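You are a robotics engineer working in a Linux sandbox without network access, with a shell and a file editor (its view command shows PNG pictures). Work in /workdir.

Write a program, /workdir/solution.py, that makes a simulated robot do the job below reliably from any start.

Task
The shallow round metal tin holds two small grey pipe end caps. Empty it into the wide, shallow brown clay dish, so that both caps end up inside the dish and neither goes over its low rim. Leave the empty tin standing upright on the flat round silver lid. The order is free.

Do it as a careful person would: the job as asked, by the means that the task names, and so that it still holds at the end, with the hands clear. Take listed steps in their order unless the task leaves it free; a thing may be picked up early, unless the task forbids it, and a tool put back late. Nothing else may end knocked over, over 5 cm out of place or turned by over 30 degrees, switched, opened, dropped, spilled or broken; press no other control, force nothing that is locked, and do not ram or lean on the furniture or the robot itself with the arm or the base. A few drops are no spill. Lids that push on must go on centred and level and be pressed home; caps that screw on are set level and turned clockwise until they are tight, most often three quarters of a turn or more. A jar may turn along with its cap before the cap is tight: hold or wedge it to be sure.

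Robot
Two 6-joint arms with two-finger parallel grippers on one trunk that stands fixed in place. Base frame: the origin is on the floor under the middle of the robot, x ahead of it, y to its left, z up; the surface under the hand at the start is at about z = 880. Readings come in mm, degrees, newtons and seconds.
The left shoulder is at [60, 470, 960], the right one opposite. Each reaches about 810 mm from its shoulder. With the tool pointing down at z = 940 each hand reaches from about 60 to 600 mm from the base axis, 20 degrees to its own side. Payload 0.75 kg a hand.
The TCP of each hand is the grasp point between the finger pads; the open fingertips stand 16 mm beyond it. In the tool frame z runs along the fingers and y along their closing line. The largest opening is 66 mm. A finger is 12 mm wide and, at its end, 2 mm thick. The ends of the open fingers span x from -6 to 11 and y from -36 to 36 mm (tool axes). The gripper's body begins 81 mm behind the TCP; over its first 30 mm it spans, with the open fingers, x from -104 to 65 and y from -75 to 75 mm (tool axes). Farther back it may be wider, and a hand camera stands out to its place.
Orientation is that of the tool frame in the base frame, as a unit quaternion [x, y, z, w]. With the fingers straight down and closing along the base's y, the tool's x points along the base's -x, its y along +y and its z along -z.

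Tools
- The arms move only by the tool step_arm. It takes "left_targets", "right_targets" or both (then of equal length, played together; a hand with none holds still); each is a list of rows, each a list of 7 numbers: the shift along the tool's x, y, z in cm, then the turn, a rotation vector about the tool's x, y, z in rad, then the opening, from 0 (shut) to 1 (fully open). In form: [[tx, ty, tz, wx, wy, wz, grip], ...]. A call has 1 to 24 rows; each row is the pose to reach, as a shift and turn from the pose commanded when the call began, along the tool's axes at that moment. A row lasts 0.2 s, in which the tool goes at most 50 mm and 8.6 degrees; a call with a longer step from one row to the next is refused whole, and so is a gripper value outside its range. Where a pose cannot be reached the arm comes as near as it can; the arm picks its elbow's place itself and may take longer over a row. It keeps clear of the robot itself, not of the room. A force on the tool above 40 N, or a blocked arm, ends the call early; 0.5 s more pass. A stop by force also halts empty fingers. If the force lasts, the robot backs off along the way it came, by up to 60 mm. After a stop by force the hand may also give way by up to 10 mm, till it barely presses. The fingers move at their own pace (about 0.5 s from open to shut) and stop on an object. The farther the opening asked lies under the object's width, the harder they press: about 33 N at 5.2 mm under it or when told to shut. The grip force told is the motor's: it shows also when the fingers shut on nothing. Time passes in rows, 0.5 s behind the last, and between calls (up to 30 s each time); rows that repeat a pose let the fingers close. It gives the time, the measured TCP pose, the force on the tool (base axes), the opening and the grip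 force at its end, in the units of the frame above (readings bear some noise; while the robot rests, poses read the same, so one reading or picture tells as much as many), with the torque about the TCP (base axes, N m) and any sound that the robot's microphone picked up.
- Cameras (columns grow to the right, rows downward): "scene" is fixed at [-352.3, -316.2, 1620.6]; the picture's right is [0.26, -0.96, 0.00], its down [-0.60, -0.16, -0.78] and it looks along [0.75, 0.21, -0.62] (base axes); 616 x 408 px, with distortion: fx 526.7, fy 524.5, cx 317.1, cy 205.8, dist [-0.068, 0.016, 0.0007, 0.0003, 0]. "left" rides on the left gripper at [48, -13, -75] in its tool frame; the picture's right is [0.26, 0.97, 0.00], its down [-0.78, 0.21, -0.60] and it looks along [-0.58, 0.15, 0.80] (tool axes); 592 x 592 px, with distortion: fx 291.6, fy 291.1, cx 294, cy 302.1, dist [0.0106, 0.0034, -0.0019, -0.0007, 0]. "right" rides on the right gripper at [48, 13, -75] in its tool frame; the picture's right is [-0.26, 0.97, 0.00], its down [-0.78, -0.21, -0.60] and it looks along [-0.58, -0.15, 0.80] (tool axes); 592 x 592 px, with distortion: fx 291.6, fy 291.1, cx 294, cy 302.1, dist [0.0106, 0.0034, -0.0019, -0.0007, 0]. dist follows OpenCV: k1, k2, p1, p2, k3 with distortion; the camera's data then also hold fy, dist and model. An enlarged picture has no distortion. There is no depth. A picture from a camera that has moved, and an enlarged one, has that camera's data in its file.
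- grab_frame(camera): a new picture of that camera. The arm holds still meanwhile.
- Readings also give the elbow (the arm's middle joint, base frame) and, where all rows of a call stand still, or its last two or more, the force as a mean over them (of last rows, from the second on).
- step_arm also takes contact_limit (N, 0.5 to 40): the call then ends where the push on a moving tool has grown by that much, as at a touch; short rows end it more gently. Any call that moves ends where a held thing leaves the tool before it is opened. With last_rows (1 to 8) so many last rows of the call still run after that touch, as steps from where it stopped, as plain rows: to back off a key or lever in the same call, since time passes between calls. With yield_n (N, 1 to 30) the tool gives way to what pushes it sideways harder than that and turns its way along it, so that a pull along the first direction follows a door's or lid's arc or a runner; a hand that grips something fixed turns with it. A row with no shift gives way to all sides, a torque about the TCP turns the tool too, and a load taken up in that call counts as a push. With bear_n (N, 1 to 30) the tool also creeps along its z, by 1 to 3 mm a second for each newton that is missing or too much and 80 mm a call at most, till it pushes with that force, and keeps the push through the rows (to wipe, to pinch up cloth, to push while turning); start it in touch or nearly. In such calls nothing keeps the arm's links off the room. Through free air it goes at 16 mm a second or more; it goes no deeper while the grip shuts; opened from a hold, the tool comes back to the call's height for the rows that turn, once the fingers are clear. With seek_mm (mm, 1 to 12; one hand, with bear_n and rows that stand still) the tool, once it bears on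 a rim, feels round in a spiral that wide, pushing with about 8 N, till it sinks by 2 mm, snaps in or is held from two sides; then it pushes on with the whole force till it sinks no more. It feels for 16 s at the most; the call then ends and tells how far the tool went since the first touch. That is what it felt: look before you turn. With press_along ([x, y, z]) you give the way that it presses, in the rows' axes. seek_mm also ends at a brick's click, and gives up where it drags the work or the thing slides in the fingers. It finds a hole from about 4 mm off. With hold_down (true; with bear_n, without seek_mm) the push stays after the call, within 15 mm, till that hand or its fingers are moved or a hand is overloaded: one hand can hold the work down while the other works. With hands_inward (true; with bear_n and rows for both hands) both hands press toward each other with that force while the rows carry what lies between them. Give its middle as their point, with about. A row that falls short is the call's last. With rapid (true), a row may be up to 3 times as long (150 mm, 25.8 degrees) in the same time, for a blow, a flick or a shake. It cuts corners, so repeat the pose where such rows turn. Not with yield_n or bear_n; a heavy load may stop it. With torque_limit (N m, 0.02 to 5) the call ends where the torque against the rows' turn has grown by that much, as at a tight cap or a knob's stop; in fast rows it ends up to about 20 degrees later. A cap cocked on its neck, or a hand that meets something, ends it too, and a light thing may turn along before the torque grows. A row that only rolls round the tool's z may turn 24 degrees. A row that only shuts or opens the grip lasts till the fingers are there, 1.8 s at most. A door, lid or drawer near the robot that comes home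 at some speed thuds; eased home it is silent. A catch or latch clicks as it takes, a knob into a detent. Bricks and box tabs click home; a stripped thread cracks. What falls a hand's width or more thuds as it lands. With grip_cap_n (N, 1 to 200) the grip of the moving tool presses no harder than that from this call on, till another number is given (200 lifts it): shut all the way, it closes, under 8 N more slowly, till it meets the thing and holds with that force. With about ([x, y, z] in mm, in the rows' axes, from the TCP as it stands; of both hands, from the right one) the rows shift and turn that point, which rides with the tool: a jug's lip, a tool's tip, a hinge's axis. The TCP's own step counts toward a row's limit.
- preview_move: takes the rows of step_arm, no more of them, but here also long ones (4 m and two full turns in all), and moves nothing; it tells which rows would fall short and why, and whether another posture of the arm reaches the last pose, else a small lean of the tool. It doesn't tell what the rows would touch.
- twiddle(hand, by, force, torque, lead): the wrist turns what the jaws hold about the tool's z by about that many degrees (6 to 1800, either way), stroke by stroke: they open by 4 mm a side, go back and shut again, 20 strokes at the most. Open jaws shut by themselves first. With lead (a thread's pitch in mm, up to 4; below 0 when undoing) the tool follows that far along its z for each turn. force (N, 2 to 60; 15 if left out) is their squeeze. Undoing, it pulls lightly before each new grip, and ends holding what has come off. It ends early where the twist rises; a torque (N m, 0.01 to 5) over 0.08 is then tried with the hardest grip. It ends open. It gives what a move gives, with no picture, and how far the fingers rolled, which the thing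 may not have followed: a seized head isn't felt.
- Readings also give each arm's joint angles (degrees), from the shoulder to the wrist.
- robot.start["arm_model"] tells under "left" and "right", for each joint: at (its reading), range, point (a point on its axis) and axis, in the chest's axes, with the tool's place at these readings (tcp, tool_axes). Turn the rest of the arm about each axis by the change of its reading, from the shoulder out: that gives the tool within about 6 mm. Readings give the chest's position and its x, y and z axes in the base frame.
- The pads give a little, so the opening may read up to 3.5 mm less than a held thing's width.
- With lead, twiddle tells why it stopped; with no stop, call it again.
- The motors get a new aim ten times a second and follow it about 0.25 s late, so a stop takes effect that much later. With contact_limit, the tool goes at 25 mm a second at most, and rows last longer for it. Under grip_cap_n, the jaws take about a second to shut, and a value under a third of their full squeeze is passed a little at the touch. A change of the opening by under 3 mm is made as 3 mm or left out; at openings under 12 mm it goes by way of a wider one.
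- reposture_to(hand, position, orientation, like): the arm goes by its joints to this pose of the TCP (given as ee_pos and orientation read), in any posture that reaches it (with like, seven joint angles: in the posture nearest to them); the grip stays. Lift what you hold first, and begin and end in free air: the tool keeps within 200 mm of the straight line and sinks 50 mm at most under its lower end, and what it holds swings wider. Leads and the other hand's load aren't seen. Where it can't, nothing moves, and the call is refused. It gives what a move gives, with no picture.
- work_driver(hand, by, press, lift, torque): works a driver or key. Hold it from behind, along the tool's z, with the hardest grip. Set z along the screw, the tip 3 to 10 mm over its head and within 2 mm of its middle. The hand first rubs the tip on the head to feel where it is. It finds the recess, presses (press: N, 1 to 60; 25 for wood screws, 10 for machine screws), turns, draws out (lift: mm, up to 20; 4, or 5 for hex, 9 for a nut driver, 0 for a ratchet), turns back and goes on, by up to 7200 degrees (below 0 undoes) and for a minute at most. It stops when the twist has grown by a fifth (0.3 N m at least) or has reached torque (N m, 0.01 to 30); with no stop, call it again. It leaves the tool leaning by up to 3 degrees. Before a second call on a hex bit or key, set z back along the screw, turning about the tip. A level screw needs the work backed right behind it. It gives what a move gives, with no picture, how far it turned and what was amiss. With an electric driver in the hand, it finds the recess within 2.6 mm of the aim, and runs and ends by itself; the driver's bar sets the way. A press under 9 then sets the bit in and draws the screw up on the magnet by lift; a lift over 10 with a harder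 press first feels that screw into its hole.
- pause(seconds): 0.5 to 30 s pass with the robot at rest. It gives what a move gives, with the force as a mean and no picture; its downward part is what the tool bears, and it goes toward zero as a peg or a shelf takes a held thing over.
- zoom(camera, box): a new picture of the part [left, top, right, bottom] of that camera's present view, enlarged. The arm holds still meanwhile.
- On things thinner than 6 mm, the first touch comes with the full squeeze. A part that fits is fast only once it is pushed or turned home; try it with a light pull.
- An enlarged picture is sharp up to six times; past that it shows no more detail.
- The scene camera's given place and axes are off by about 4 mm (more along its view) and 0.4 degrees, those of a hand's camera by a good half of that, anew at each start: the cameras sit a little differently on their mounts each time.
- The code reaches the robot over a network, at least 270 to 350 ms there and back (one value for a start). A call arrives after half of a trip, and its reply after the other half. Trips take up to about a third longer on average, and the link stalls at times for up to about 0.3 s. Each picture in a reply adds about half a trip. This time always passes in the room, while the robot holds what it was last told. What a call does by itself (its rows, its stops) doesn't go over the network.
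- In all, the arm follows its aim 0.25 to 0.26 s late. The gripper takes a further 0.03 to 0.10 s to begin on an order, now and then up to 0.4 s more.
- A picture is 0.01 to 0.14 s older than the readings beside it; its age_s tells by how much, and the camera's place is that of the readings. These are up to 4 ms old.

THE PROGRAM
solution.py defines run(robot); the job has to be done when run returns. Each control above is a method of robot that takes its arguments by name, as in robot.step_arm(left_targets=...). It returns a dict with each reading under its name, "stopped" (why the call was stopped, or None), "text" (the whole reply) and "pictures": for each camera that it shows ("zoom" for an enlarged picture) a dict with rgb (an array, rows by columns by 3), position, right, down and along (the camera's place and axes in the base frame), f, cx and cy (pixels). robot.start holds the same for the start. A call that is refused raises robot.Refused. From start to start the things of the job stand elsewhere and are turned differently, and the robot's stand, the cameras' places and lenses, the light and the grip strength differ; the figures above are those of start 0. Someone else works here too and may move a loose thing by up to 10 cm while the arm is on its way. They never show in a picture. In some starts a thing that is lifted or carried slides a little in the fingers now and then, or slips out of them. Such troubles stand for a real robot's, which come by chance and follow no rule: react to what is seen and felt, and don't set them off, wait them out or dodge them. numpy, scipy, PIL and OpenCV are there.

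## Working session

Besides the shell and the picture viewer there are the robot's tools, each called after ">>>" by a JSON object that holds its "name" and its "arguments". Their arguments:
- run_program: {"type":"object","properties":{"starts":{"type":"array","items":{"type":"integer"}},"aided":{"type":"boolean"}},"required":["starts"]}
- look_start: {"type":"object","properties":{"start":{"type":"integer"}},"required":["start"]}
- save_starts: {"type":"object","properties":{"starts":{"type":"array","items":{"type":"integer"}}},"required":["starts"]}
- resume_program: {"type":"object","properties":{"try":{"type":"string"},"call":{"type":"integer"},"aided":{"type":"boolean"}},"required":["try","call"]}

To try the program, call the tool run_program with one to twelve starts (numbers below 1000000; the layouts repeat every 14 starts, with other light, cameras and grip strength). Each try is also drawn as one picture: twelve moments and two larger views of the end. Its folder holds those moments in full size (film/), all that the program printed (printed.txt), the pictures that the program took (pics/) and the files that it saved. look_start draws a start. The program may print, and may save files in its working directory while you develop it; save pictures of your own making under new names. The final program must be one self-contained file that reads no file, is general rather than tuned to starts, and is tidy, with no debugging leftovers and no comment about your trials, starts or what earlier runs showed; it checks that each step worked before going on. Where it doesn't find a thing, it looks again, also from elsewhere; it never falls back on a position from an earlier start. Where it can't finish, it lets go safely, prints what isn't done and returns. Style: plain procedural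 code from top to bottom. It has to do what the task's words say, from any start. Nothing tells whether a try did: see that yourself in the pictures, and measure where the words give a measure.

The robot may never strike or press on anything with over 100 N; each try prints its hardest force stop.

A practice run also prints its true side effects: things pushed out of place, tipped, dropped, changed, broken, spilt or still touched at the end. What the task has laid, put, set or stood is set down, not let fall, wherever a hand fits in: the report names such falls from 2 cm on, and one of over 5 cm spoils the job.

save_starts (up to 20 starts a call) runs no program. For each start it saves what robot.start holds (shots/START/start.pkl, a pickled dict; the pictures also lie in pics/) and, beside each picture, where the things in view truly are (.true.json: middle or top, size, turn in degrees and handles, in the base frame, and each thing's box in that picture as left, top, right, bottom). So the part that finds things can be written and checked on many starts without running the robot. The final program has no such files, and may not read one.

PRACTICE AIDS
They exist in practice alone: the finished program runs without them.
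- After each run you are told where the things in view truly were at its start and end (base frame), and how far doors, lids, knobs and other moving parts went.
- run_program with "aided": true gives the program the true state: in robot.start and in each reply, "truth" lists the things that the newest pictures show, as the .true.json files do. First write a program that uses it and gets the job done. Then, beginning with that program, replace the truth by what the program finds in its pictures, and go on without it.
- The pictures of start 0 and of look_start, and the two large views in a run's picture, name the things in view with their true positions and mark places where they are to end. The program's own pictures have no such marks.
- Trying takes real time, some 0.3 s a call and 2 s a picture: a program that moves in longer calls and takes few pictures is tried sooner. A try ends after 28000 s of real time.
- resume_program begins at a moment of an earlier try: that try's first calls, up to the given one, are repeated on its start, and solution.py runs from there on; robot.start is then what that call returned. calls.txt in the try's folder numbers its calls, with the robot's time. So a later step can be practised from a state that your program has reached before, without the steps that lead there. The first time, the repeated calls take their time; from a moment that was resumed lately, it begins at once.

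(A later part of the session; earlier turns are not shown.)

>>> {"name": "run_program", "arguments": {"starts": [76,48,86,85,70,46], "aided": true}}

```text
start 76: the program ran to its end; ended at 134 s after 58 calls; force stops 0; side effects: none; picture: runs/035_start76/film.png
truly, at the start (base frame, mm): pipe end cap middle [339.0, -200.0, 893.0], turned -92.0 degrees; clay dish middle [410.0, -360.0, 898.0], turned -90.0 degrees; pipe end cap middle [337.0, -240.0, 893.0], turned -92.0 degrees; pad tin middle [338.0, -220.0, 895.0], turned -92.0 degrees; tin lid middle [375.0, -116.0, 882.0], turned -90.0 degrees; tap spout middle [582.0, 519.0, 976.0], turned to -40.0 degrees (shut -60.0, open 60.0); forty millimetre deck screw middle [316.0, -393.0, 883.0], turned -20.0 degrees; forty millimetre deck screw middle [268.0, -411.0, 883.0], turned -60.0 degrees; motor oil can middle [405.0, -565.0, 1047.0], turned -94.0 degrees; forty millimetre deck screw middle [262.0, -135.0, 883.0], turned -72.0 degrees; forty millimetre deck screw middle [305.0, -130.0, 883.0], turned -5.0 degrees; rusty nipple middle [509.0, -254.0, 894.0], turned -102.0 degrees; tap lever middle [676.0, 422.0, 998.0], turned to -0.0 degrees (shut 0.0, open 30.0); pole clamp middle [503.0, -105.0, 1059.0], turned -90.0 degrees; coffee maker stop button middle [621.0, -280.0, 1112.0], slid to -0.0 (shut 0.0, open 4.0); brew button middle [623.0, -240.0, 1112.0], slid to -0.0 (shut 0.0, open 4.0)
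truly, at the end (base frame, mm): pipe end cap middle [453.0, -384.0, 893.0], turned -47.0 degrees; clay dish middle [410.0, -360.0, 898.0], turned -90.0 degrees; pipe end cap middle [362.0, -344.0, 895.0], turned 92.0 degrees; pad tin middle [374.0, -117.0, 899.0], turned -7.0 degrees; tap spout middle [582.0, 519.0, 976.0], turned to -40.0 degrees (shut -60.0, open 60.0); forty millimetre deck screw middle [305.0, -130.0, 883.0], turned -5.0 degrees; forty millimetre deck screw middle [262.0, -135.0, 883.0], turned -72.0 degrees; forty millimetre deck screw middle [316.0, -393.0, 883.0], turned -20.0 degrees; pole clamp middle [503.0, -105.0, 1059.0], turned -90.0 degrees; duct tape middle [286.0, -57.0, 905.0], turned -90.0 degrees; rusty nipple middle [509.0, -254.0, 894.0], turned -102.0 degrees; tap lever middle [676.0, 422.0, 998.0], turned to -0.0 degrees (shut 0.0, open 30.0); corroded flat bar middle [571.0, -240.0, 912.0], turned -102.0 degrees; brew button middle [623.0, -240.0, 1112.0], slid to -0.0 (shut 0.0, open 4.0); old pipe middle [564.0, -238.0, 892.0], turned -89.0 degrees; motor oil can middle [405.0, -565.0, 1047.0], turned -94.0 degrees
truly, parts that move: tap spout turns from -60 (shut) to 60 (open) degrees: -40 at the start, -40 to -40 on the way, -40 at the end; tap lever turns from 0 (shut) to 30 (open) degrees: -0 at the start, -0 to -0 on the way, -0 at the end; coffee maker stop button slides from 0 (shut) to 4 (open) mm: -0 at the start, -0 to -0 on the way, -0 at the end; brew button slides from 0 (shut) to 4 (open) mm: -0 at the start, -0 to -0 on the way, -0 at the end

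start 48: the program ran to its end; ended at 138 s after 62 calls; force stops 0; side effects: none; picture: runs/035_start48/film.png
truly, at the start (base frame, mm): pipe end cap middle [339.0, -200.0, 893.0], turned -92.0 degrees; clay dish middle [410.0, -360.0, 898.0], turned -90.0 degrees; pipe end cap middle [337.0, -240.0, 893.0], turned -92.0 degrees; pad tin middle [338.0, -220.0, 895.0], turned -92.0 degrees; tin lid middle [375.0, -116.0, 882.0], turned -90.0 degrees; tap spout middle [582.0, 519.0, 976.0], turned to -40.0 degrees (shut -60.0, open 60.0); forty millimetre deck screw middle [268.0, -411.0, 883.0], turned -60.0 degrees; forty millimetre deck screw middle [316.0, -393.0, 883.0], turned -20.0 degrees; forty millimetre deck screw middle [262.0, -135.0, 883.0], turned -72.0 degrees; motor oil can middle [405.0, -565.0, 1047.0], turned -94.0 degrees; tap lever middle [676.0, 422.0, 998.0], turned to -0.0 degrees (shut 0.0, open 30.0); forty millimetre deck screw middle [305.0, -130.0, 883.0], turned -5.0 degrees; rusty nipple middle [509.0, -254.0, 894.0], turned -102.0 degrees; duct tape middle [286.0, -57.0, 905.0], turned -90.0 degrees; pole clamp middle [503.0, -105.0, 1059.0], turned -90.0 degrees; coffee maker stop button middle [621.0, -280.0, 1112.0], slid to -0.0 (shut 0.0, open 4.0)
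truly, at the end (base frame, mm): pipe end cap middle [364.0, -355.0, 895.0], turned -105.0 degrees; clay dish middle [410.0, -360.0, 898.0], turned -90.0 degrees; pipe end cap middle [408.0, -411.0, 895.0], turned 145.0 degrees; pad tin middle [376.0, -118.0, 899.0], turned -31.0 degrees; tap spout middle [582.0, 519.0, 976.0], turned to -40.0 degrees (shut -60.0, open 60.0); forty millimetre deck screw middle [262.0, -135.0, 883.0], turned -72.0 degrees; forty millimetre deck screw middle [305.0, -130.0, 883.0], turned -5.0 degrees; forty millimetre deck screw middle [316.0, -393.0, 883.0], turned -20.0 degrees; forty millimetre deck screw middle [268.0, -411.0, 883.0], turned -60.0 degrees; pole clamp middle [503.0, -105.0, 1059.0], turned -90.0 degrees; duct tape middle [286.0, -57.0, 905.0], turned -90.0 degrees; rusty nipple middle [509.0, -254.0, 894.0], turned -102.0 degrees; tap lever middle [676.0, 422.0, 998.0], turned to -0.0 degrees (shut 0.0, open 30.0); corroded flat bar middle [571.0, -240.0, 912.0], turned -102.0 degrees; old pipe middle [564.0, -238.0, 892.0], turned -89.0 degrees; motor oil can middle [405.0, -565.0, 1047.0], turned -94.0 degrees
truly, parts that move: tap spout turns from -60 (shut) to 60 (open) degrees: -40 at the start, -40 to -40 on the way, -40 at the end; tap lever turns from 0 (shut) to 30 (open) degrees: -0 at the start, -0 to -0 on the way, -0 at the end; coffee maker stop button slides from 0 (shut) to 4 (open) mm: -0 at the start, -0 to -0 on the way, -0 at the end

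start 86: the program ran to its end; ended at 138 s after 61 calls; force stops 0; side effects: none; picture: runs/035_start86/film.png
truly, at the start (base frame, mm): pipe end cap middle [560.0, -150.0, 893.0], turned -90.0 degrees; clay dish middle [560.0, -310.0, 898.0], turned -90.0 degrees; pipe end cap middle [560.0, -190.0, 893.0], turned -90.0 degrees; pad tin middle [560.0, -170.0, 895.0], turned -90.0 degrees; tin lid middle [543.0, -66.0, 882.0], turned -8.0 degrees; forty millimetre deck screw middle [418.0, -361.0, 883.0], turned -60.0 degrees; forty millimetre deck screw middle [466.0, -343.0, 883.0], turned -20.0 degrees; duct tape middle [436.0, -7.0, 905.0], turned -90.0 degrees; motor oil can middle [555.0, -515.0, 1047.0], turned -94.0 degrees; pole clamp middle [653.0, -55.0, 1059.0], turned -90.0 degrees
truly, at the end (base frame, mm): pipe end cap middle [524.0, -330.0, 893.0], turned 88.0 degrees; clay dish middle [560.0, -310.0, 898.0], turned -90.0 degrees; pipe end cap middle [519.0, -305.0, 893.0], turned 72.0 degrees; pad tin middle [544.0, -67.0, 899.0], turned -40.0 degrees; forty millimetre deck screw middle [412.0, -85.0, 883.0], turned -72.0 degrees; forty millimetre deck screw middle [418.0, -361.0, 883.0], turned -60.0 degrees; forty millimetre deck screw middle [455.0, -80.0, 883.0], turned -5.0 degrees; forty millimetre deck screw middle [466.0, -343.0, 883.0], turned -20.0 degrees; duct tape middle [436.0, -7.0, 905.0], turned -90.0 degrees; pole clamp middle [653.0, -55.0, 1059.0], turned -90.0 degrees; motor oil can middle [555.0, -515.0, 1047.0], turned -94.0 degrees; rusty nipple middle [659.0, -204.0, 894.0], turned -102.0 degrees
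truly, parts that move: brew button slides from 0 (shut) to 4 (open) mm: -0 at the start, -0 to -0 on the way, -0 at the end; coffee maker stop button slides from 0 (shut) to 4 (open) mm: -0 at the start, -0 to -0 on the way, -0 at the end; coffee pad drawer slides from 0 (shut) to 95 (open) mm: 0 at the start, 0 to 0 on the way, 0 at the end

start 85: the program ran to its end; ended at 168 s after 74 calls; force stops 0; side effects: none; picture: runs/035_start85/film.png
truly, at the start (base frame, mm): pipe end cap middle [560.0, -150.0, 893.0], turned -90.0 degrees; clay dish middle [560.0, -310.0, 898.0], turned -90.0 degrees; pipe end cap middle [560.0, -190.0, 893.0], turned -90.0 degrees; pad tin middle [560.0, -170.0, 895.0], turned -90.0 degrees; tin lid middle [544.0, -63.0, 882.0], turned -1.0 degrees; motor oil can middle [555.0, -515.0, 1047.0], turned -94.0 degrees; forty millimetre deck screw middle [418.0, -361.0, 883.0], turned -60.0 degrees; forty millimetre deck screw middle [466.0, -343.0, 883.0], turned -20.0 degrees; tap spout middle [732.0, 569.0, 976.0], turned to -40.0 degrees (shut -60.0, open 60.0); sprinkler base middle [740.0, -393.0, 931.0], turned -90.0 degrees; black hose middle [738.0, -346.0, 913.0]; rusty nipple middle [659.0, -204.0, 894.0], turned -102.0 degrees; coffee maker stop button middle [771.0, -230.0, 1112.0], slid to -0.0 (shut 0.0, open 4.0); dirty clay cup middle [450.0, -780.0, 916.0], turned -90.0 degrees; brew button middle [773.0, -190.0, 1112.0], slid to -0.0 (shut 0.0, open 4.0); corroded flat bar middle [721.0, -190.0, 912.0], turned -102.0 degrees
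truly, at the end (base frame, mm): pipe end cap middle [544.0, -324.0, 893.0], turned 96.0 degrees; clay dish middle [560.0, -310.0, 898.0], turned -90.0 degrees; pipe end cap middle [514.0, -332.0, 895.0], turned 13.0 degrees; pad tin middle [543.0, -62.0, 899.0], turned -57.0 degrees; forty millimetre deck screw middle [412.0, -85.0, 883.0], turned -72.0 degrees; forty millimetre deck screw middle [418.0, -361.0, 883.0], turned -60.0 degrees; forty millimetre deck screw middle [455.0, -80.0, 883.0], turned -5.0 degrees; forty millimetre deck screw middle [466.0, -343.0, 883.0], turned -20.0 degrees; duct tape middle [436.0, -7.0, 905.0], turned -90.0 degrees; tap spout middle [732.0, 569.0, 976.0], turned to -40.0 degrees (shut -60.0, open 60.0); pole clamp middle [653.0, -55.0, 1059.0], turned -90.0 degrees; rusty nipple middle [659.0, -204.0, 894.0], turned -102.0 degrees; motor oil can middle [555.0, -515.0, 1047.0], turned -94.0 degrees; tap lever middle [826.0, 472.0, 998.0], turned to -0.0 degrees (shut 0.0, open 30.0); drip emitter middle [596.0, 69.0, 890.0], turned -90.0 degrees; corroded flat bar middle [721.0, -190.0, 912.0], turned -102.0 degrees
truly, parts that move: tap spout turns from -60 (shut) to 60 (open) degrees: -40 at the start, -40 to -40 on the way, -40 at the end; coffee maker stop button slides from 0 (shut) to 4 (open) mm: -0 at the start, -0 to -0 on the way, -0 at the end; brew button slides from 0 (shut) to 4 (open) mm: -0 at the start, -0 to -0 on the way, -0 at the end; tap lever turns from 0 (shut) to 30 (open) degrees: -0 at the start, -0 to -0 on the way, -0 at the end

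start 70: the program ran to its end; ended at 132 s after 60 calls; force stops 0; side effects: none; picture: runs/035_start70/film.png
truly, at the start (base frame, mm): pipe end cap middle [367.0, -139.0, 893.0], turned -94.0 degrees; clay dish middle [410.0, -310.0, 898.0], turned -90.0 degrees; pipe end cap middle [363.0, -179.0, 893.0], turned -94.0 degrees; pad tin middle [365.0, -159.0, 895.0], turned -94.0 degrees; tin lid middle [375.0, -66.0, 882.0], turned -90.0 degrees; motor oil can middle [405.0, -515.0, 1047.0], turned -94.0 degrees; forty millimetre deck screw middle [268.0, -361.0, 883.0], turned -60.0 degrees; forty millimetre deck screw middle [316.0, -343.0, 883.0], turned -20.0 degrees; tap spout middle [582.0, 569.0, 976.0], turned to -40.0 degrees (shut -60.0, open 60.0); tap lever middle [676.0, 472.0, 998.0], turned to -0.0 degrees (shut 0.0, open 30.0); rusty nipple middle [509.0, -204.0, 894.0], turned -102.0 degrees; black hose middle [588.0, -345.0, 913.0]; coffee maker stop button middle [621.0, -230.0, 1112.0], slid to -0.0 (shut 0.0, open 4.0); sprinkler base middle [590.0, -393.0, 931.0], turned -90.0 degrees; brew button middle [623.0, -190.0, 1112.0], slid to -0.0 (shut 0.0, open 4.0); corroded flat bar middle [571.0, -190.0, 912.0], turned -102.0 degrees
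truly, at the end (base frame, mm): pipe end cap middle [377.0, -324.0, 893.0], turned 86.0 degrees; clay dish middle [410.0, -310.0, 898.0], turned -90.0 degrees; pipe end cap middle [367.0, -304.0, 893.0], turned 20.0 degrees; pad tin middle [374.0, -64.0, 899.0], turned -14.0 degrees; forty millimetre deck screw middle [262.0, -85.0, 883.0], turned -72.0 degrees; forty millimetre deck screw middle [305.0, -80.0, 883.0], turned -5.0 degrees; forty millimetre deck screw middle [316.0, -343.0, 883.0], turned -20.0 degrees; tap spout middle [582.0, 569.0, 976.0], turned to -40.0 degrees (shut -60.0, open 60.0); forty millimetre deck screw middle [268.0, -361.0, 883.0], turned -60.0 degrees; duct tape middle [286.0, -7.0, 905.0], turned -90.0 degrees; pole clamp middle [503.0, -55.0, 1059.0], turned -90.0 degrees; rusty nipple middle [509.0, -204.0, 894.0], turned -102.0 degrees; tap lever middle [676.0, 472.0, 998.0], turned to -0.0 degrees (shut 0.0, open 30.0); corroded flat bar middle [571.0, -190.0, 912.0], turned -102.0 degrees; old pipe middle [564.0, -188.0, 892.0], turned -89.0 degrees; brew button middle [623.0, -190.0, 1112.0], slid to -0.0 (shut 0.0, open 4.0)
truly, parts that move: tap spout turns from -60 (shut) to 60 (open) degrees: -40 at the start, -40 to -40 on the way, -40 at the end; tap lever turns from 0 (shut) to 30 (open) degrees: -0 at the start, -0 to -0 on the way, -0 at the end; coffee maker stop button slides from 0 (shut) to 4 (open) mm: -0 at the start, -0 to -0 on the way, -0 at the end; brew button slides from 0 (shut) to 4 (open) mm: -0 at the start, -0 to -0 on the way, -0 at the end

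start 46: the program ran to its end; ended at 132 s after 59 calls; force stops 0; side effects: none; picture: runs/035_start46/film.png
truly, at the start (base frame, mm): pipe end cap middle [460.0, -150.0, 893.0], turned -90.0 degrees; clay dish middle [460.0, -310.0, 898.0], turned -90.0 degrees; pipe end cap middle [460.0, -190.0, 893.0], turned -90.0 degrees; pad tin middle [460.0, -170.0, 895.0], turned -90.0 degrees; tin lid middle [447.0, -48.0, 882.0], turned -166.0 degrees; forty millimetre deck screw middle [318.0, -361.0, 883.0], turned -60.0 degrees; forty millimetre deck screw middle [366.0, -343.0, 883.0], turned -20.0 degrees; tap spout middle [632.0, 569.0, 976.0], turned to -40.0 degrees (shut -60.0, open 60.0); motor oil can middle [455.0, -515.0, 1047.0], turned -94.0 degrees; forty millimetre deck screw middle [312.0, -85.0, 883.0], turned -72.0 degrees; forty millimetre deck screw middle [355.0, -80.0, 883.0], turned -5.0 degrees; tap lever middle [726.0, 472.0, 998.0], turned to -0.0 degrees (shut 0.0, open 30.0); rusty nipple middle [559.0, -204.0, 894.0], turned -102.0 degrees; duct tape middle [336.0, -7.0, 905.0], turned -90.0 degrees; pole clamp middle [553.0, -55.0, 1059.0], turned -90.0 degrees; coffee maker stop button middle [671.0, -230.0, 1112.0], slid to -0.0 (shut 0.0, open 4.0)
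truly, at the end (base frame, mm): pipe end cap middle [428.0, -299.0, 893.0], turned 61.0 degrees; clay dish middle [460.0, -310.0, 898.0], turned -90.0 degrees; pipe end cap middle [429.0, -322.0, 893.0], turned 52.0 degrees; pad tin middle [442.0, -45.0, 899.0], turned 16.0 degrees; forty millimetre deck screw middle [312.0, -85.0, 883.0], turned -72.0 degrees; forty millimetre deck screw middle [355.0, -80.0, 883.0], turned -5.0 degrees; forty millimetre deck screw middle [366.0, -343.0, 883.0], turned -20.0 degrees; forty millimetre deck screw middle [318.0, -361.0, 883.0], turned -60.0 degrees; duct tape middle [336.0, -7.0, 905.0], turned -90.0 degrees; tap spout middle [632.0, 569.0, 976.0], turned to -40.0 degrees (shut -60.0, open 60.0); pole clamp middle [553.0, -55.0, 1059.0], turned -90.0 degrees; rusty nipple middle [559.0, -204.0, 894.0], turned -102.0 degrees; tap lever middle [726.0, 472.0, 998.0], turned to -0.0 degrees (shut 0.0, open 30.0); motor oil can middle [455.0, -515.0, 1047.0], turned -94.0 degrees; corroded flat bar middle [621.0, -190.0, 912.0], turned -102.0 degrees; old pipe middle [614.0, -188.0, 892.0], turned -89.0 degrees
truly, parts that move: tap spout turns from -60 (shut) to 60 (open) degrees: -40 at the start, -40 to -40 on the way, -40 at the end; tap lever turns from 0 (shut) to 30 (open) degrees: -0 at the start, -0 to -0 on the way, -0 at the end; coffee maker stop button slides from 0 (shut) to 4 (open) mm: -0 at the start, -0 to -0 on the way, -0 at the end; brew button slides from 0 (shut) to 4 (open) mm: -0 at the start, -0 to -0 on the way, -0 at the end; coffee pad drawer slides from 0 (shut) to 95 (open) mm: 0 at the start, 0 to 0 on the way, 0 at the end
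```

```bash
cd /workdir && cat dev/tq.sh; for s in 76 48 86 85 70 46; do echo "#### $s"; cat runs/035_start$s/printed.txt | head -5; dev/tq.sh 035_start$s "== grip_tin" 16 150; done
```

```text
#!/bin/bash
# tq.sh RUN fromPattern nLines [width]: compact trace from first match on
grep -A$3 -m1 -- "$2" /workdir/runs/$1/trace.txt | sed "s/('cap', //g; s/('tin', /T/g; s/[(),']//g; s/  */ /g; s/\[ /[/g; s/ err \[\([^ ]* [^ ]* [^ ]*\) [^]]*\]/ e[\1]/; s/\([0-9][0-9][0-9]\)\.[0-9]\?/\1/g; s/\. / /g; s/\.\]/]/g; s/ q \[.*//; s/ call [0-9]* t/ t/" | cut -c1-${4:-110}
#### 76
== grip_tin t 27.9
 stance -72 lean 15
 move c10 t34 [287 -255 973] e[0.4 1.5 1.2] op 49.9 Fz -0.1
 look #6 True [[339 -200 893] 0 [337 -240 893] 0 T[338 -220 895] 0]
 find tin 1 [331 -245 910 ] 1.78 next 0.28 moved 1 [T[338 -220 895] 0]
 move c12 t38 [287 -256 931] e[-0.6 1.2 1.8] op 17.9 Fz 6.1
 look #7 True [[339 -200 893] 0 [337 -240 893] 0 T[338 -220 895] 0]
 find tin 1 [330 -245 910 ] 1.76 next 0.26 moved 0 [T[338 -220 895] 0]
 move c14 t41 [288 -257 902] e[1 -0.4 0.5] op 17.9 Fz 7.3
 move c15 t42 [288 -258 902] e[0.9 -0.7 0.1] op 17.9 Fz 6.5
 move c17 t47 [287 -257 940] e[0.4 0.1 -2.3] op 2.2 Fz -9.9
== pour t 47.0
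 look #8 True [[318 -200 926] 176 [357 -231 929] 4 T[338 -223 930] 4]
 rim [0.28 0.6] mid [330 -247 930] tilt 4.7 [T[339 -222 931] 4]
 held [1.4 0.2 -1.2 -1 -3.4 -0 ]
 find dish 2 [404 -390 917 ] 0.78 next 0.23 moved 4 [dish [410 -360 898] 0]
 move c20 t52 [287 -257 954 ] e[0.3 -0.2 -0.3] op 2.4 Fz -9.8
#### 48
== grip_tin t 26.9
 stance -58 lean 15
 move c14 t33 [299 -244 972] e[0.2 0.4 0.1] op 50.0 Fz -1.4
 look #6 True [[339 -200 893] 0 [337 -240 893] 0 T[338 -220 895] 0]
 find tin 1 [338 -222 910 ] 1.74 next 0.32 moved 1 [T[338 -220 895] 0]
 move c16 t37 [301 -244 930] e[1.5 0.2 1.4] op 17.8 Fz 7.1
 look #7 True [[339 -200 893] 0 [337 -240 893] 0 T[338 -220 895] 0]
 find tin 1 [338 -221 910 ] 1.82 next 0.23 moved 1 [T[338 -220 895] 0]
 move c18 t42 [300 -244 902] e[0.7 -0.5 0.5] op 17.8 Fz 7.1
 move c19 t43 [300 -244 902] e[0.5 -0.7 0.1] op 17.8 Fz 5.3
 move c21 t47 [299 -244 940] e[-0 -0.2 -2] op 3.8 Fz -9.7
== pour t 47.3
 look #8 True [[339 -200 933] 1 [337 -242 933] 1 T[339 -222 935] 1]
 rim [0.27 0.74] mid [340 -224 934] tilt 1.1 [T[339 -222 936] 1]
 held [3.1 0.2 0.9 0.6 -1.4 0 ]
 find dish 2 [412 -363 917 ] 1.62 next 0.19 moved 2 [dish [410 -360 898] 0]
 move c24 t52 [299 -244 948 ] e[-0.3 -0 -1.3] op 3.8 Fz -10.4
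#### 86
== grip_tin t 22.5
 stance -55 lean 15
 move c10 t30 [520 -203 971] e[-0 1.6 -0.6] op 50.0 Fz -7.5
 look #6 True [[560 -150 893] 0 [560 -190 893] 0 T[560 -170 895] 0]
 find tin 1 [557 -180 910 ] 1.69 next 0.28 moved 0 [T[560 -170 895] 0]
 move c12 t34 [520 -205 925] e[0 -0 -3.9] op 18.0 Fz 3.9
 move c13 t35 [519 -205 925] e[-1.1 0.4 -3.5] op 18.0 Fz 0.1
 move c14 t36 [519 -204 929] e[-0.3 1.1 0.1] op 18.0 Fz 1.5
 look #7 True [[560 -150 893] 0 [560 -190 893] 0 T[560 -170 895] 0]
 find tin 1 [557 -180 910 ] 1.61 next 0.24 moved 0 [T[560 -170 895] 0]
 move c16 t41 [519 -204 905] e[-0.4 0.2 3.5] op 18.0 Fz 6.9
 move c17 t42 [519 -204 905] e[-0.6 0.2 3] op 18.0 Fz 6.4
 move c18 t43 [519 -205 901] e[-0.9 -0.4 -0.5] op 18.0 Fz 1.3
 move c20 t48 [521 -204 939] e[1.5 0.2 -2.5] op 4.0 Fz -9.0
== pour t 47.5
 look #8 True [[569 -156 937] 2 [564 -195 936] 2 T[565 -174 939] 2]
 rim [0.26 0.56] mid [561 -183 938] tilt 1.1 [T[565 -174 939] 2]
#### 85
== grip_tin t 23.5
 stance -58 lean 15
 move c10 t31 [514 -194 970] e[-0.3 0.7 -2.3] op 50.0 Fz -7.1
 look #6 True [[560 -150 893] 0 [560 -190 893] 0 T[560 -170 895] 0]
 find tin 1 [554 -171 910 ] 1.69 next 0.30 moved 1 [T[560 -170 895] 0]
 move c12 t35 [514 -196 923] e[-0.6 -2 -6.3] op 18.0 Fz 4.9
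 move c13 t36 [516 -195 923] e[0.9 -1.6 -5.6] op 18.0 Fz -8.3
 move c14 t38 [517 -195 929] e[1.7 -1.3 0.2] op 18.0 Fz -8.3
 look #7 True [[560 -150 893] 0 [560 -190 893] 0 T[560 -170 895] 0]
 find tin 1 [554 -171 910 ] 1.61 next 0.27 moved 1 [T[560 -170 895] 0]
 move c16 t42 [517 -195 909] e[2.1 -1.5 6.9] op 18.0 Fz 6.5
 move c17 t44 [515 -194 970] e[0.3 -0.8 -1.5] op 18.0 Fz -8.4
 stance -98 lean 0
 move c18 t49 [510 -161 979] e[0.5 -0.4 5.7] op 50.0 Fz -9.0
 look #9 True [[560 -150 893] 0 [560 -190 893] 0 T[560 -170 895] 0]
 find tin 1 [553 -172 910 ] 1.59 next 0.31 moved 1 [T[560 -170 895] 0]
 move c20 t53 [510 -161 929] e[0.5 0.2 -1.7] op 18.0 Fz 3.6
#### 70
== grip_tin t 23.9
 stance -64 lean 15
 move c11 t31 [324 -162 971] e[-0.3 0.8 -0.7] op 50.0 Fz 6.1
 look #6 True [[367 -139 893] 0 [363 -179 893] 0 T[365 -159 895] 0]
 find tin 1 [365 -145 910 ] 1.48 next 0.26 moved 0 [T[365 -159 895] 0]
 move c13 t34 [325 -164 930] e[1.3 -0.8 1.4] op 18.0 Fz 5.7
 look #7 True [[367 -139 893] 0 [363 -179 893] 0 T[365 -159 895] 0]
 find tin 1 [365 -143 910 ] 1.54 next 0.25 moved 1 [T[365 -159 895] 0]
 move c15 t39 [325 -163 902] e[1.1 -0.7 0] op 18.0 Fz 5.9
 move c16 t40 [324 -163 901] e[0.2 -0.8 -1.3] op 18.0 Fz 5.5
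 move c18 t44 [324 -163 940] e[-0.4 -0.7 -2.4] op 3.6 Fz -9.4
== pour t 44.1
 look #8 True [[366 -140 931] 2 [362 -180 932] 2 T[363 -160 934] 2]
 rim [0.29 0.51] mid [365 -146 931] tilt 1.6 [T[363 -160 934] 2]
 held [2.3 -1.1 -2 -0 1.3 0 ]
 find dish 2 [411 -292 917 ] 1.00 next 0.26 moved 2 [dish [410 -310 898] 0]
 move c21 t49 [324 -162 951] e[-0.3 0.2 -1] op 3.6 Fz -9.2
#### 46
== grip_tin t 28.3
 stance -105 lean 15
 move c11 t36 [425 -154 968] e[1 1.2 -4.2] op 49.9 Fz 6.0
 look #6 True [[460 -150 893] 0 [460 -190 893] 0 T[460 -170 895] 0]
 find tin 1 [468 -167 910 ] 1.49 next 0.24 moved 1 [T[460 -170 895] 0]
 move c13 t39 [425 -156 929] e[0.2 -1 0.5] op 18.0 Fz 5.3
 look #7 True [[460 -150 893] 0 [460 -190 893] 0 T[460 -170 895] 0]
 find tin 1 [468 -167 910 ] 1.40 next 0.34 moved 0 [T[460 -170 895] 0]
 move c15 t42 [425 -155 902] e[-0 -0.6 0.1] op 18.0 Fz 5.5
 move c16 t43 [425 -155 902] e[-0.1 -0.7 -0.3] op 18.0 Fz 5.1
 move c18 t47 [425 -155 939] e[0.5 -0.4 -3.3] op 3.7 Fz -8.5
== pour t 47.4
 look #8 True [[461 -153 931] 5 [456 -194 935] 5 T[459 -175 935] 5]
 rim [0.22 0.58] mid [466 -173 933] tilt 4.4 [T[459 -175 936] 5]
 held [4.2 -2.1 1.3 2.9 -3.5 0.1]
 find dish 2 [465 -304 917 ] 0.15 next 0.08 NONE [dish [460 -310 898] 0]
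 find dish 1 [471 -304 917 ] 0.00 next 0.00 NONE [dish [460 -310 898] 0]
```

View /workdir/runs/035_start76/film.png

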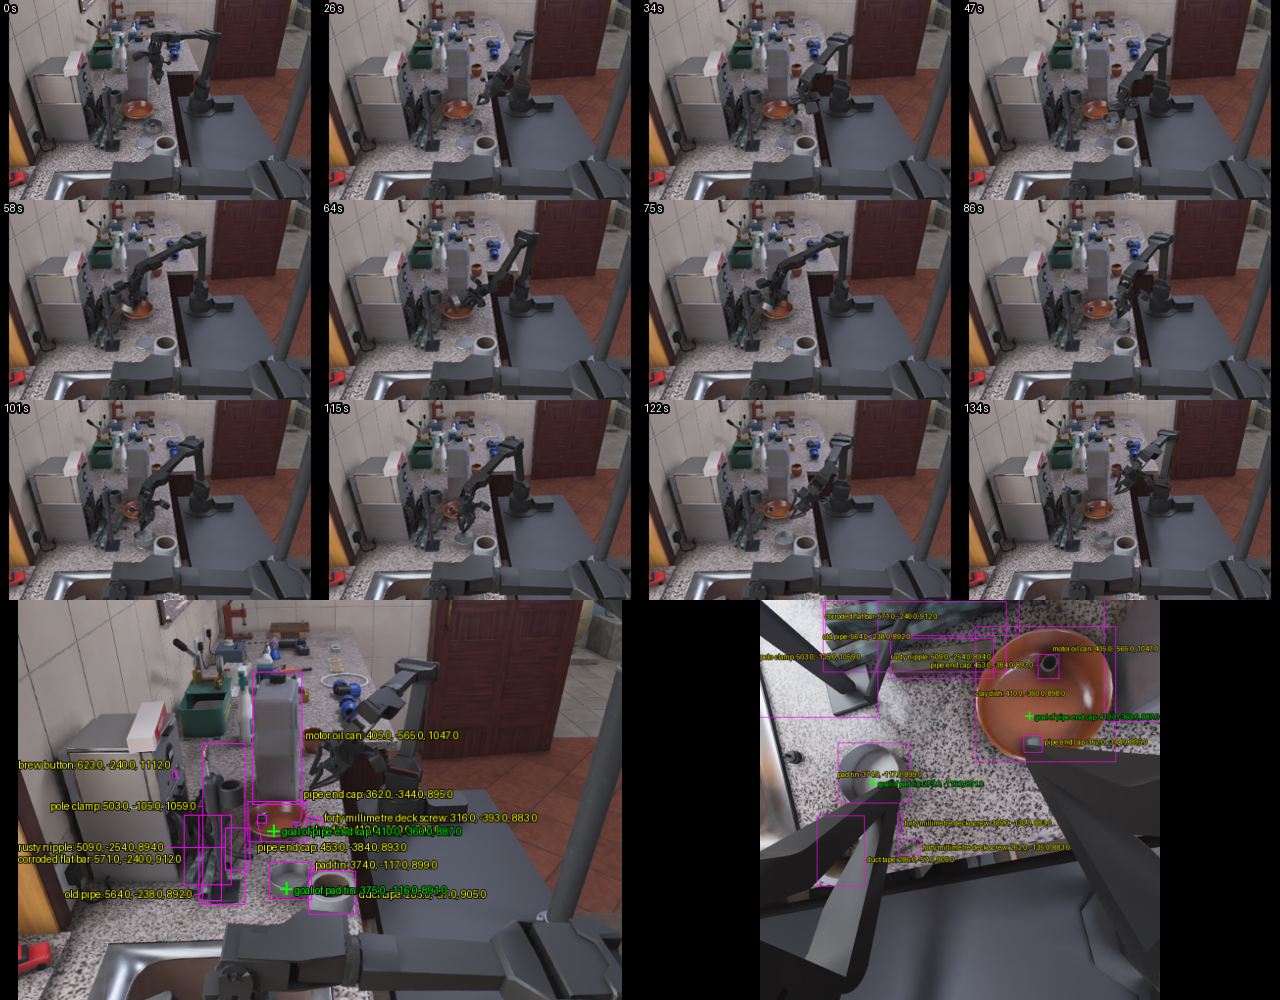

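```bash
cd /workdir && cat dev/harness.py; sed -n 1,45p runs/035_start76/calls.txt | cut -c1-200
```

```text
# ================= development harness (not part of the final program)
import pickle as _pk, traceback as _tb, time as _time
np.set_printoptions(precision=1, suppress=True, linewidth=250)
_LOG, _TXT, _ST = [], [], {}
def _say(*a): _TXT.append(' '.join(str(x) for x in a))
def _slim(cam):
    if cam is None: return None
    if '_slim' not in cam or cam['_slim'][0] is not cam['open']:
        c = {k: v for k, v in cam.items() if k != '_slim'}
        c['rgb'] = cv2.imencode('.png', cam['rgb'].astype(np.uint8))[1]; c['open'] = cv2.imencode('.png', (cam['open'] * 255).astype(np.uint8))[1]
        cam['_slim'] = (cam['open'], c)
    return cam['_slim'][1]
def _tr(*names):
    return [(t['name'].split()[-1], t['centre'], t.get('tilt')) for t in _ST.get('truth') or [] if t['name'] in names]
class _Proxy:
    def __init__(s, r): s.r = r; s.start = r.start; s.Refused = r.Refused; s.n = 0
    def __getattr__(s, name):
        def call(**k):
            s.n += 1; out = getattr(s.r, name)(**k); _ST['n'] = s.n
            _ST.setdefault('texts', []).append('#%d %s rows %d: %s' % (s.n, name, len(k.get('right_targets', [])), out.get('text')))
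            for l in out.get('text', '').split('\n'):
                if 'leant' in l or 'out of reach' in l: _say('  !! call', s.n, l); print('!!', s.n, l[:70])
            if 'truth' in out: _ST['truth'] = out['truth']
            if 'clock' in out: _ST['t'] = out['clock']
            extra = {k: v for k, v in out.items() if not k.startswith(('left', 'right', 'chest')) and k not in ('text', 'clock', 'truth', 'pictures', 'taken', 'stopped', 'stops so far') and 'times; it' not in k}
            if out.get('stopped') or extra: _say('  !! call', s.n, name, out.get('stopped'), extra)
            return out
        return call
def _wrap(name, after):
    f = globals().get(name)
    if f is None: return
    def g(*a, **k):
        out = f(*a, **k); after(out, *a, **k); return out
    globals()[name] = g
def _enter(name):
    f = globals().get(name)
    if f is None: return
    def g(*a, **k):
        _say('==', name, 'call', _ST.get('n'), 't', _ST.get('t'))
        try: return f(*a, **k)
        except Setback as e: _say('  SETBACK in', name, e); raise
    globals()[name] = g
def _a_follow(out, S, poses, *a, **k):
    r = S['reply']; _say('  move c%d t%.0f' % (_ST['n'], r['clock']), here(S)[:3, 3], 'err', gap(here(S), poses[-1]), 'op', r['right_opening'], 'Fz', r['right_ft_force'][2], 'q', S['aim'].round(0))
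def _a_look(out, S, *a, **k):
    _ST['S'] = S; _LOG.append(('look', _slim(out), {'truth': _ST.get('truth'), 'held': S['held'], 'at': dict(S['at']), 'n': _ST.get('n')}))
    _say('  look #%d' % (len(_LOG) - 1), out['located'], _tr('pad tin', 'pipe end cap'))
def _a_scene(out, S, *a, **k):
    _ST['S'] = S; _LOG.append(('scene', _slim(out), {'truth': _ST.get('truth'), 'held': S['held'], 'at': dict(S['at']), 'n': _ST.get('n')}))
def _a_peak(out, G, s): _ST['peak'] = (out[0], out[1], np.where(norm(G - out[0], axis=-1) > 25, s, 0).max())
def _a_find(out, S, cams, name, *a, **k):
    _say('   find', name, len(cams), _ST['peak'][0], '%.2f next %.2f' % _ST['peak'][1:], 'NONE' if out is None else 'moved %.0f' % out, _tr({'tin': 'pad tin', 'lid': 'tin lid', 'dish': 'clay dish'}[name]))
def _a_rim(out, cams, *a, **k):
    _say('   rim', np.round(out[1], 2).tolist(), 'mid', place(out[0], [0, 0, -15]), 'tilt %.1f' % tilt_of(out[0]), _tr('pad tin'))
def _a_grip(out, S, *a, **k): _say('   held', gap(inv(S['grip']) @ S['held'], np.eye(4)))
def _a_stance(out, S, *a, **k):
    _say('   stance %.0f' % heading_of(S, out[0]), 'lean %.0f' % (180 - tilt_of(out[0]))); _LOG.append(('stance', None, {'clutter': clutter(S)[0], 'tall': clutter(S)[1], 'bare': np.packbits(S['bare'] > 0), 'T': out[0], 'at': dict(S['at'])}))
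_wrap('follow', _a_follow); _wrap('look', _a_look); _wrap('scene_view', _a_scene); _wrap('peak', _a_peak); _wrap('find', _a_find); _wrap('fit_tin', _a_rim)
_wrap('measure_grip', _a_grip); _wrap('stance', _a_stance)
for _n in ('caps_in_dish', 'find_fallen_tin', 'take_stock', 'caps_in_tin'): _wrap(_n, lambda out, *a, _n=_n, **k: _say('  ', _n, out))
for _n in ('survey', 'grip_tin', 'pour', 'stand_on_lid', 'set_down', 'take_stock', 'seek', 'recover', 'fetch_cap'): _enter(_n)
_run = run
def run(robot):
    _ST['truth'] = robot.start.get('truth'); t0 = _time.process_time()
    try: _run(_Proxy(robot))
    except Exception: _say(_tb.format_exc()); print('CRASH', _tb.format_exc()[-70:])
    finally:
        _say(__import__('os').getcwd(), 'cpu %.0f' % (_time.process_time() - t0), 'errors', _ST['S']['errors'], 'lag', _ST['S']['lag'].tolist().__repr__()[:0])
        open('trace.txt', 'w').write('\n'.join(_TXT) + '\n'); open('texts.txt', 'w').write('\n'.join(_ST['texts'])); _pk.dump(_LOG, open('log.pkl', 'wb'))
1 0.6 s zoom
2 1.9 s zoom
3 3.1 s zoom
4 4.0 s zoom
5 17.7 s step_arm
6 18.0 s grab_frame
7 26.4 s step_arm
8 27.9 s step_arm
9 28.2 s grab_frame
10 34.4 s step_arm
11 34.7 s grab_frame
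12 37.7 s step_arm
13 38.1 s grab_frame
14 41.0 s step_arm
15 42.4 s step_arm
16 44.8 s step_arm
17 47.0 s step_arm
18 47.3 s grab_frame
19 49.0 s zoom
20 52.5 s step_arm
21 56.3 s step_arm
22 56.6 s grab_frame
23 58.1 s zoom
24 63.9 s step_arm
25 68.0 s step_arm
26 69.9 s pause
27 74.0 s step_arm
28 75.5 s step_arm
29 75.8 s grab_frame
30 76.9 s zoom
31 85.9 s step_arm
32 86.9 s step_arm
33 87.2 s grab_frame
34 88.9 s zoom
35 94.2 s step_arm
36 95.8 s step_arm
37 96.1 s grab_frame
38 97.7 s zoom
39 101.1 s step_arm
40 102.3 s step_arm
41 103.6 s step_arm
42 104.9 s step_arm
43 106.2 s step_arm
44 107.4 s step_arm
45 108.6 s step_arm
```

```bash
cd /workdir && for r in runs/0{28,29,30,31,33,35}_start*; do n=$(basename $r); echo -n "$n: "; grep -A1 -m1 "== pour" $r/trace.txt | tail -1 | sed "s/('cap', //g; s/('tin', /T/g; s/[(),']//g; s/  */ /g; s/\[ /[/g; s/\.0//g; s/\. / /g; s/\.\]/]/g" | cut -c1-100 | tr '\n' ' '; grep -B1 -m1 "== pour" $r/trace.txt | head -1 | grep -o "op [0-9.]*"; done
```

```text
028_start46:  look #8 True [[461 -152 935] 2 [460 -192 934] 2 T[461 -172 936] 2] op 4.0
028_start66:  look #8 True [[465 -152 934] 3 [461 -194 933] 3 T[462 -173 935] 3] op 3.0
028_start70:  look #8 True [[365 -138 934] 2 [363 -178 935] 2 T[364 -158 937] 2] op 3.2
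028_start71:  look #8 True [[568 -152 936] 5 [562 -191 935] 5 T[564 -172 937] 5] op 3.2
028_start73:  look #8 True [[484 -144 935] 4 [476 -183 932] 4 T[480 -164 935] 4] op 3.3
028_start74:  look #8 True [[461 -152 933] 2 [460 -192 933] 2 T[460 -173 935] 2] op 2.8
029_start38:  look #8 True [[462 -150 934] 2 [461 -190 933] 2 T[461 -170 936] 2] op 4.1
029_start46:  look #8 True [[462 -152 933] 3 [460 -192 932] 3 T[461 -173 935] 3] op 3.7
029_start63:  look #8 True [[462 -157 935] 5 [460 -193 934] 5 T[461 -174 937] 5] op 3.4
029_start66:  look #8 True [[468 -151 933] 3 [463 -194 932] 3 T[463 -173 934] 3] op 3.0
029_start73:  look #8 True [[486 -147 935] 3 [475 -185 934] 3 T[479 -166 936] 3] op 3.1
030_start38:  look #17 True [[471 -148 930] 1 [462 -191 931] 1 T[462 -175 932] 1] op 2.6
030_start48:  look #8 True [[336 -190 937] 91 [343 -240 934] 2 T[339 -221 936] 2] op 5.2
030_start63:  look #8 True [[463 -157 935] 4 [459 -196 934] 4 T[461 -175 936] 4] op 3.2
030_start74:  look #8 True [[474 -143 931] 3 [461 -189 931] 3 T[460 -172 933] 3] op 2.8
031_start55:  look #8 True [[459 -151 932] 2 [456 -195 934] 2 T[457 -173 935] 2] op 3.6
031_start58:  look #8 True [[561 -154 936] 2 [559 -193 935] 2 T[560 -174 937] 2] op 2.9
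031_start63:  look #8 True [[464 -153 936] 4 [460 -192 934] 4 T[462 -173 937] 4] op 3.4
033_start76:  look #8 True [[339 -201 931] 1 [338 -241 930] 1 T[338 -222 933] 1] op 2.7
033_start78:  look #8 True [[460 -153 936] 5 [459 -193 934] 5 T[461 -174 937] 5] op 3.8
033_start85:  look #8 True [[562 -151 932] 2 [561 -191 932] 2 T[562 -171 934] 2] op 4.1
033_start86:  look #8 True [[568 -154 935] 4 [561 -194 934] 4 T[563 -175 937] 4] op 3.0
035_start46:  look #8 True [[461 -153 931] 5 [456 -194 935] 5 T[459 -175 935] 5] op 3.7
035_start48:  look #8 True [[339 -200 933] 1 [337 -242 933] 1 T[339 -222 935] 1] op 3.8
035_start70:  look #8 True [[366 -140 931] 2 [362 -180 932] 2 T[363 -160 934] 2] op 3.6
035_start76:  look #8 True [[318 -200 926] 176 [357 -231 929] 4 T[338 -223 930] 4] op 2.2
035_start85:  look #14 True [[556 -149 923] 1 [556 -189 924] 1 T[557 -170 925] 1] op 3.7
035_start86:  look #8 True [[569 -156 937] 2 [564 -195 936] 2 T[565 -174 939] 2] op 4.0
```

```bash
cd /workdir; ls dev; grep -n "^#1[5-7] " -A8 runs/035_start76/texts.txt | cut -c1-330 | grep -v left_ | head -60
```

```text
b1.py
b2.py
base.py
c1.py
c2.py
c3.py
c4.py
core.py
d1.py
d2.py
d3.py
e1.py
e2.py
e3.py
e5.py
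ed.py
f1.py
f2.py
f3.py
f4.py
f5.py
g1.py
g2.py
gs.py
h1.py
harness.py
j1.py
k1.py
kin.py
l1.py
loc.py
main.py
main_008.py
main_011.py
main_012.py
main_015.py
main_016.py
main_019.py
main_020.py
main_021.py
main_027.py
main_032.py
main_withfetch.py
mont.py
o1.py
off.py
p1.py
p2.py
p3.py
p4.py
per.py
r1.py
t1.py
t2.py
t3.py
t4.py
t5.py
t6.py
tq.sh
tr.sh
ts.sh
v1.py
v2.py
v3.py
v4.py
v5.py
v6.py
v7.py
x1.py
x2.py
x3.py
x4.py
x4b.py
xp.py
xs.py
129:#15 step_arm rows 2: clock: 42.4
--
151:#16 step_arm rows 4: clock: 44.8
--
173:#17 step_arm rows 5: clock: 47.0
```

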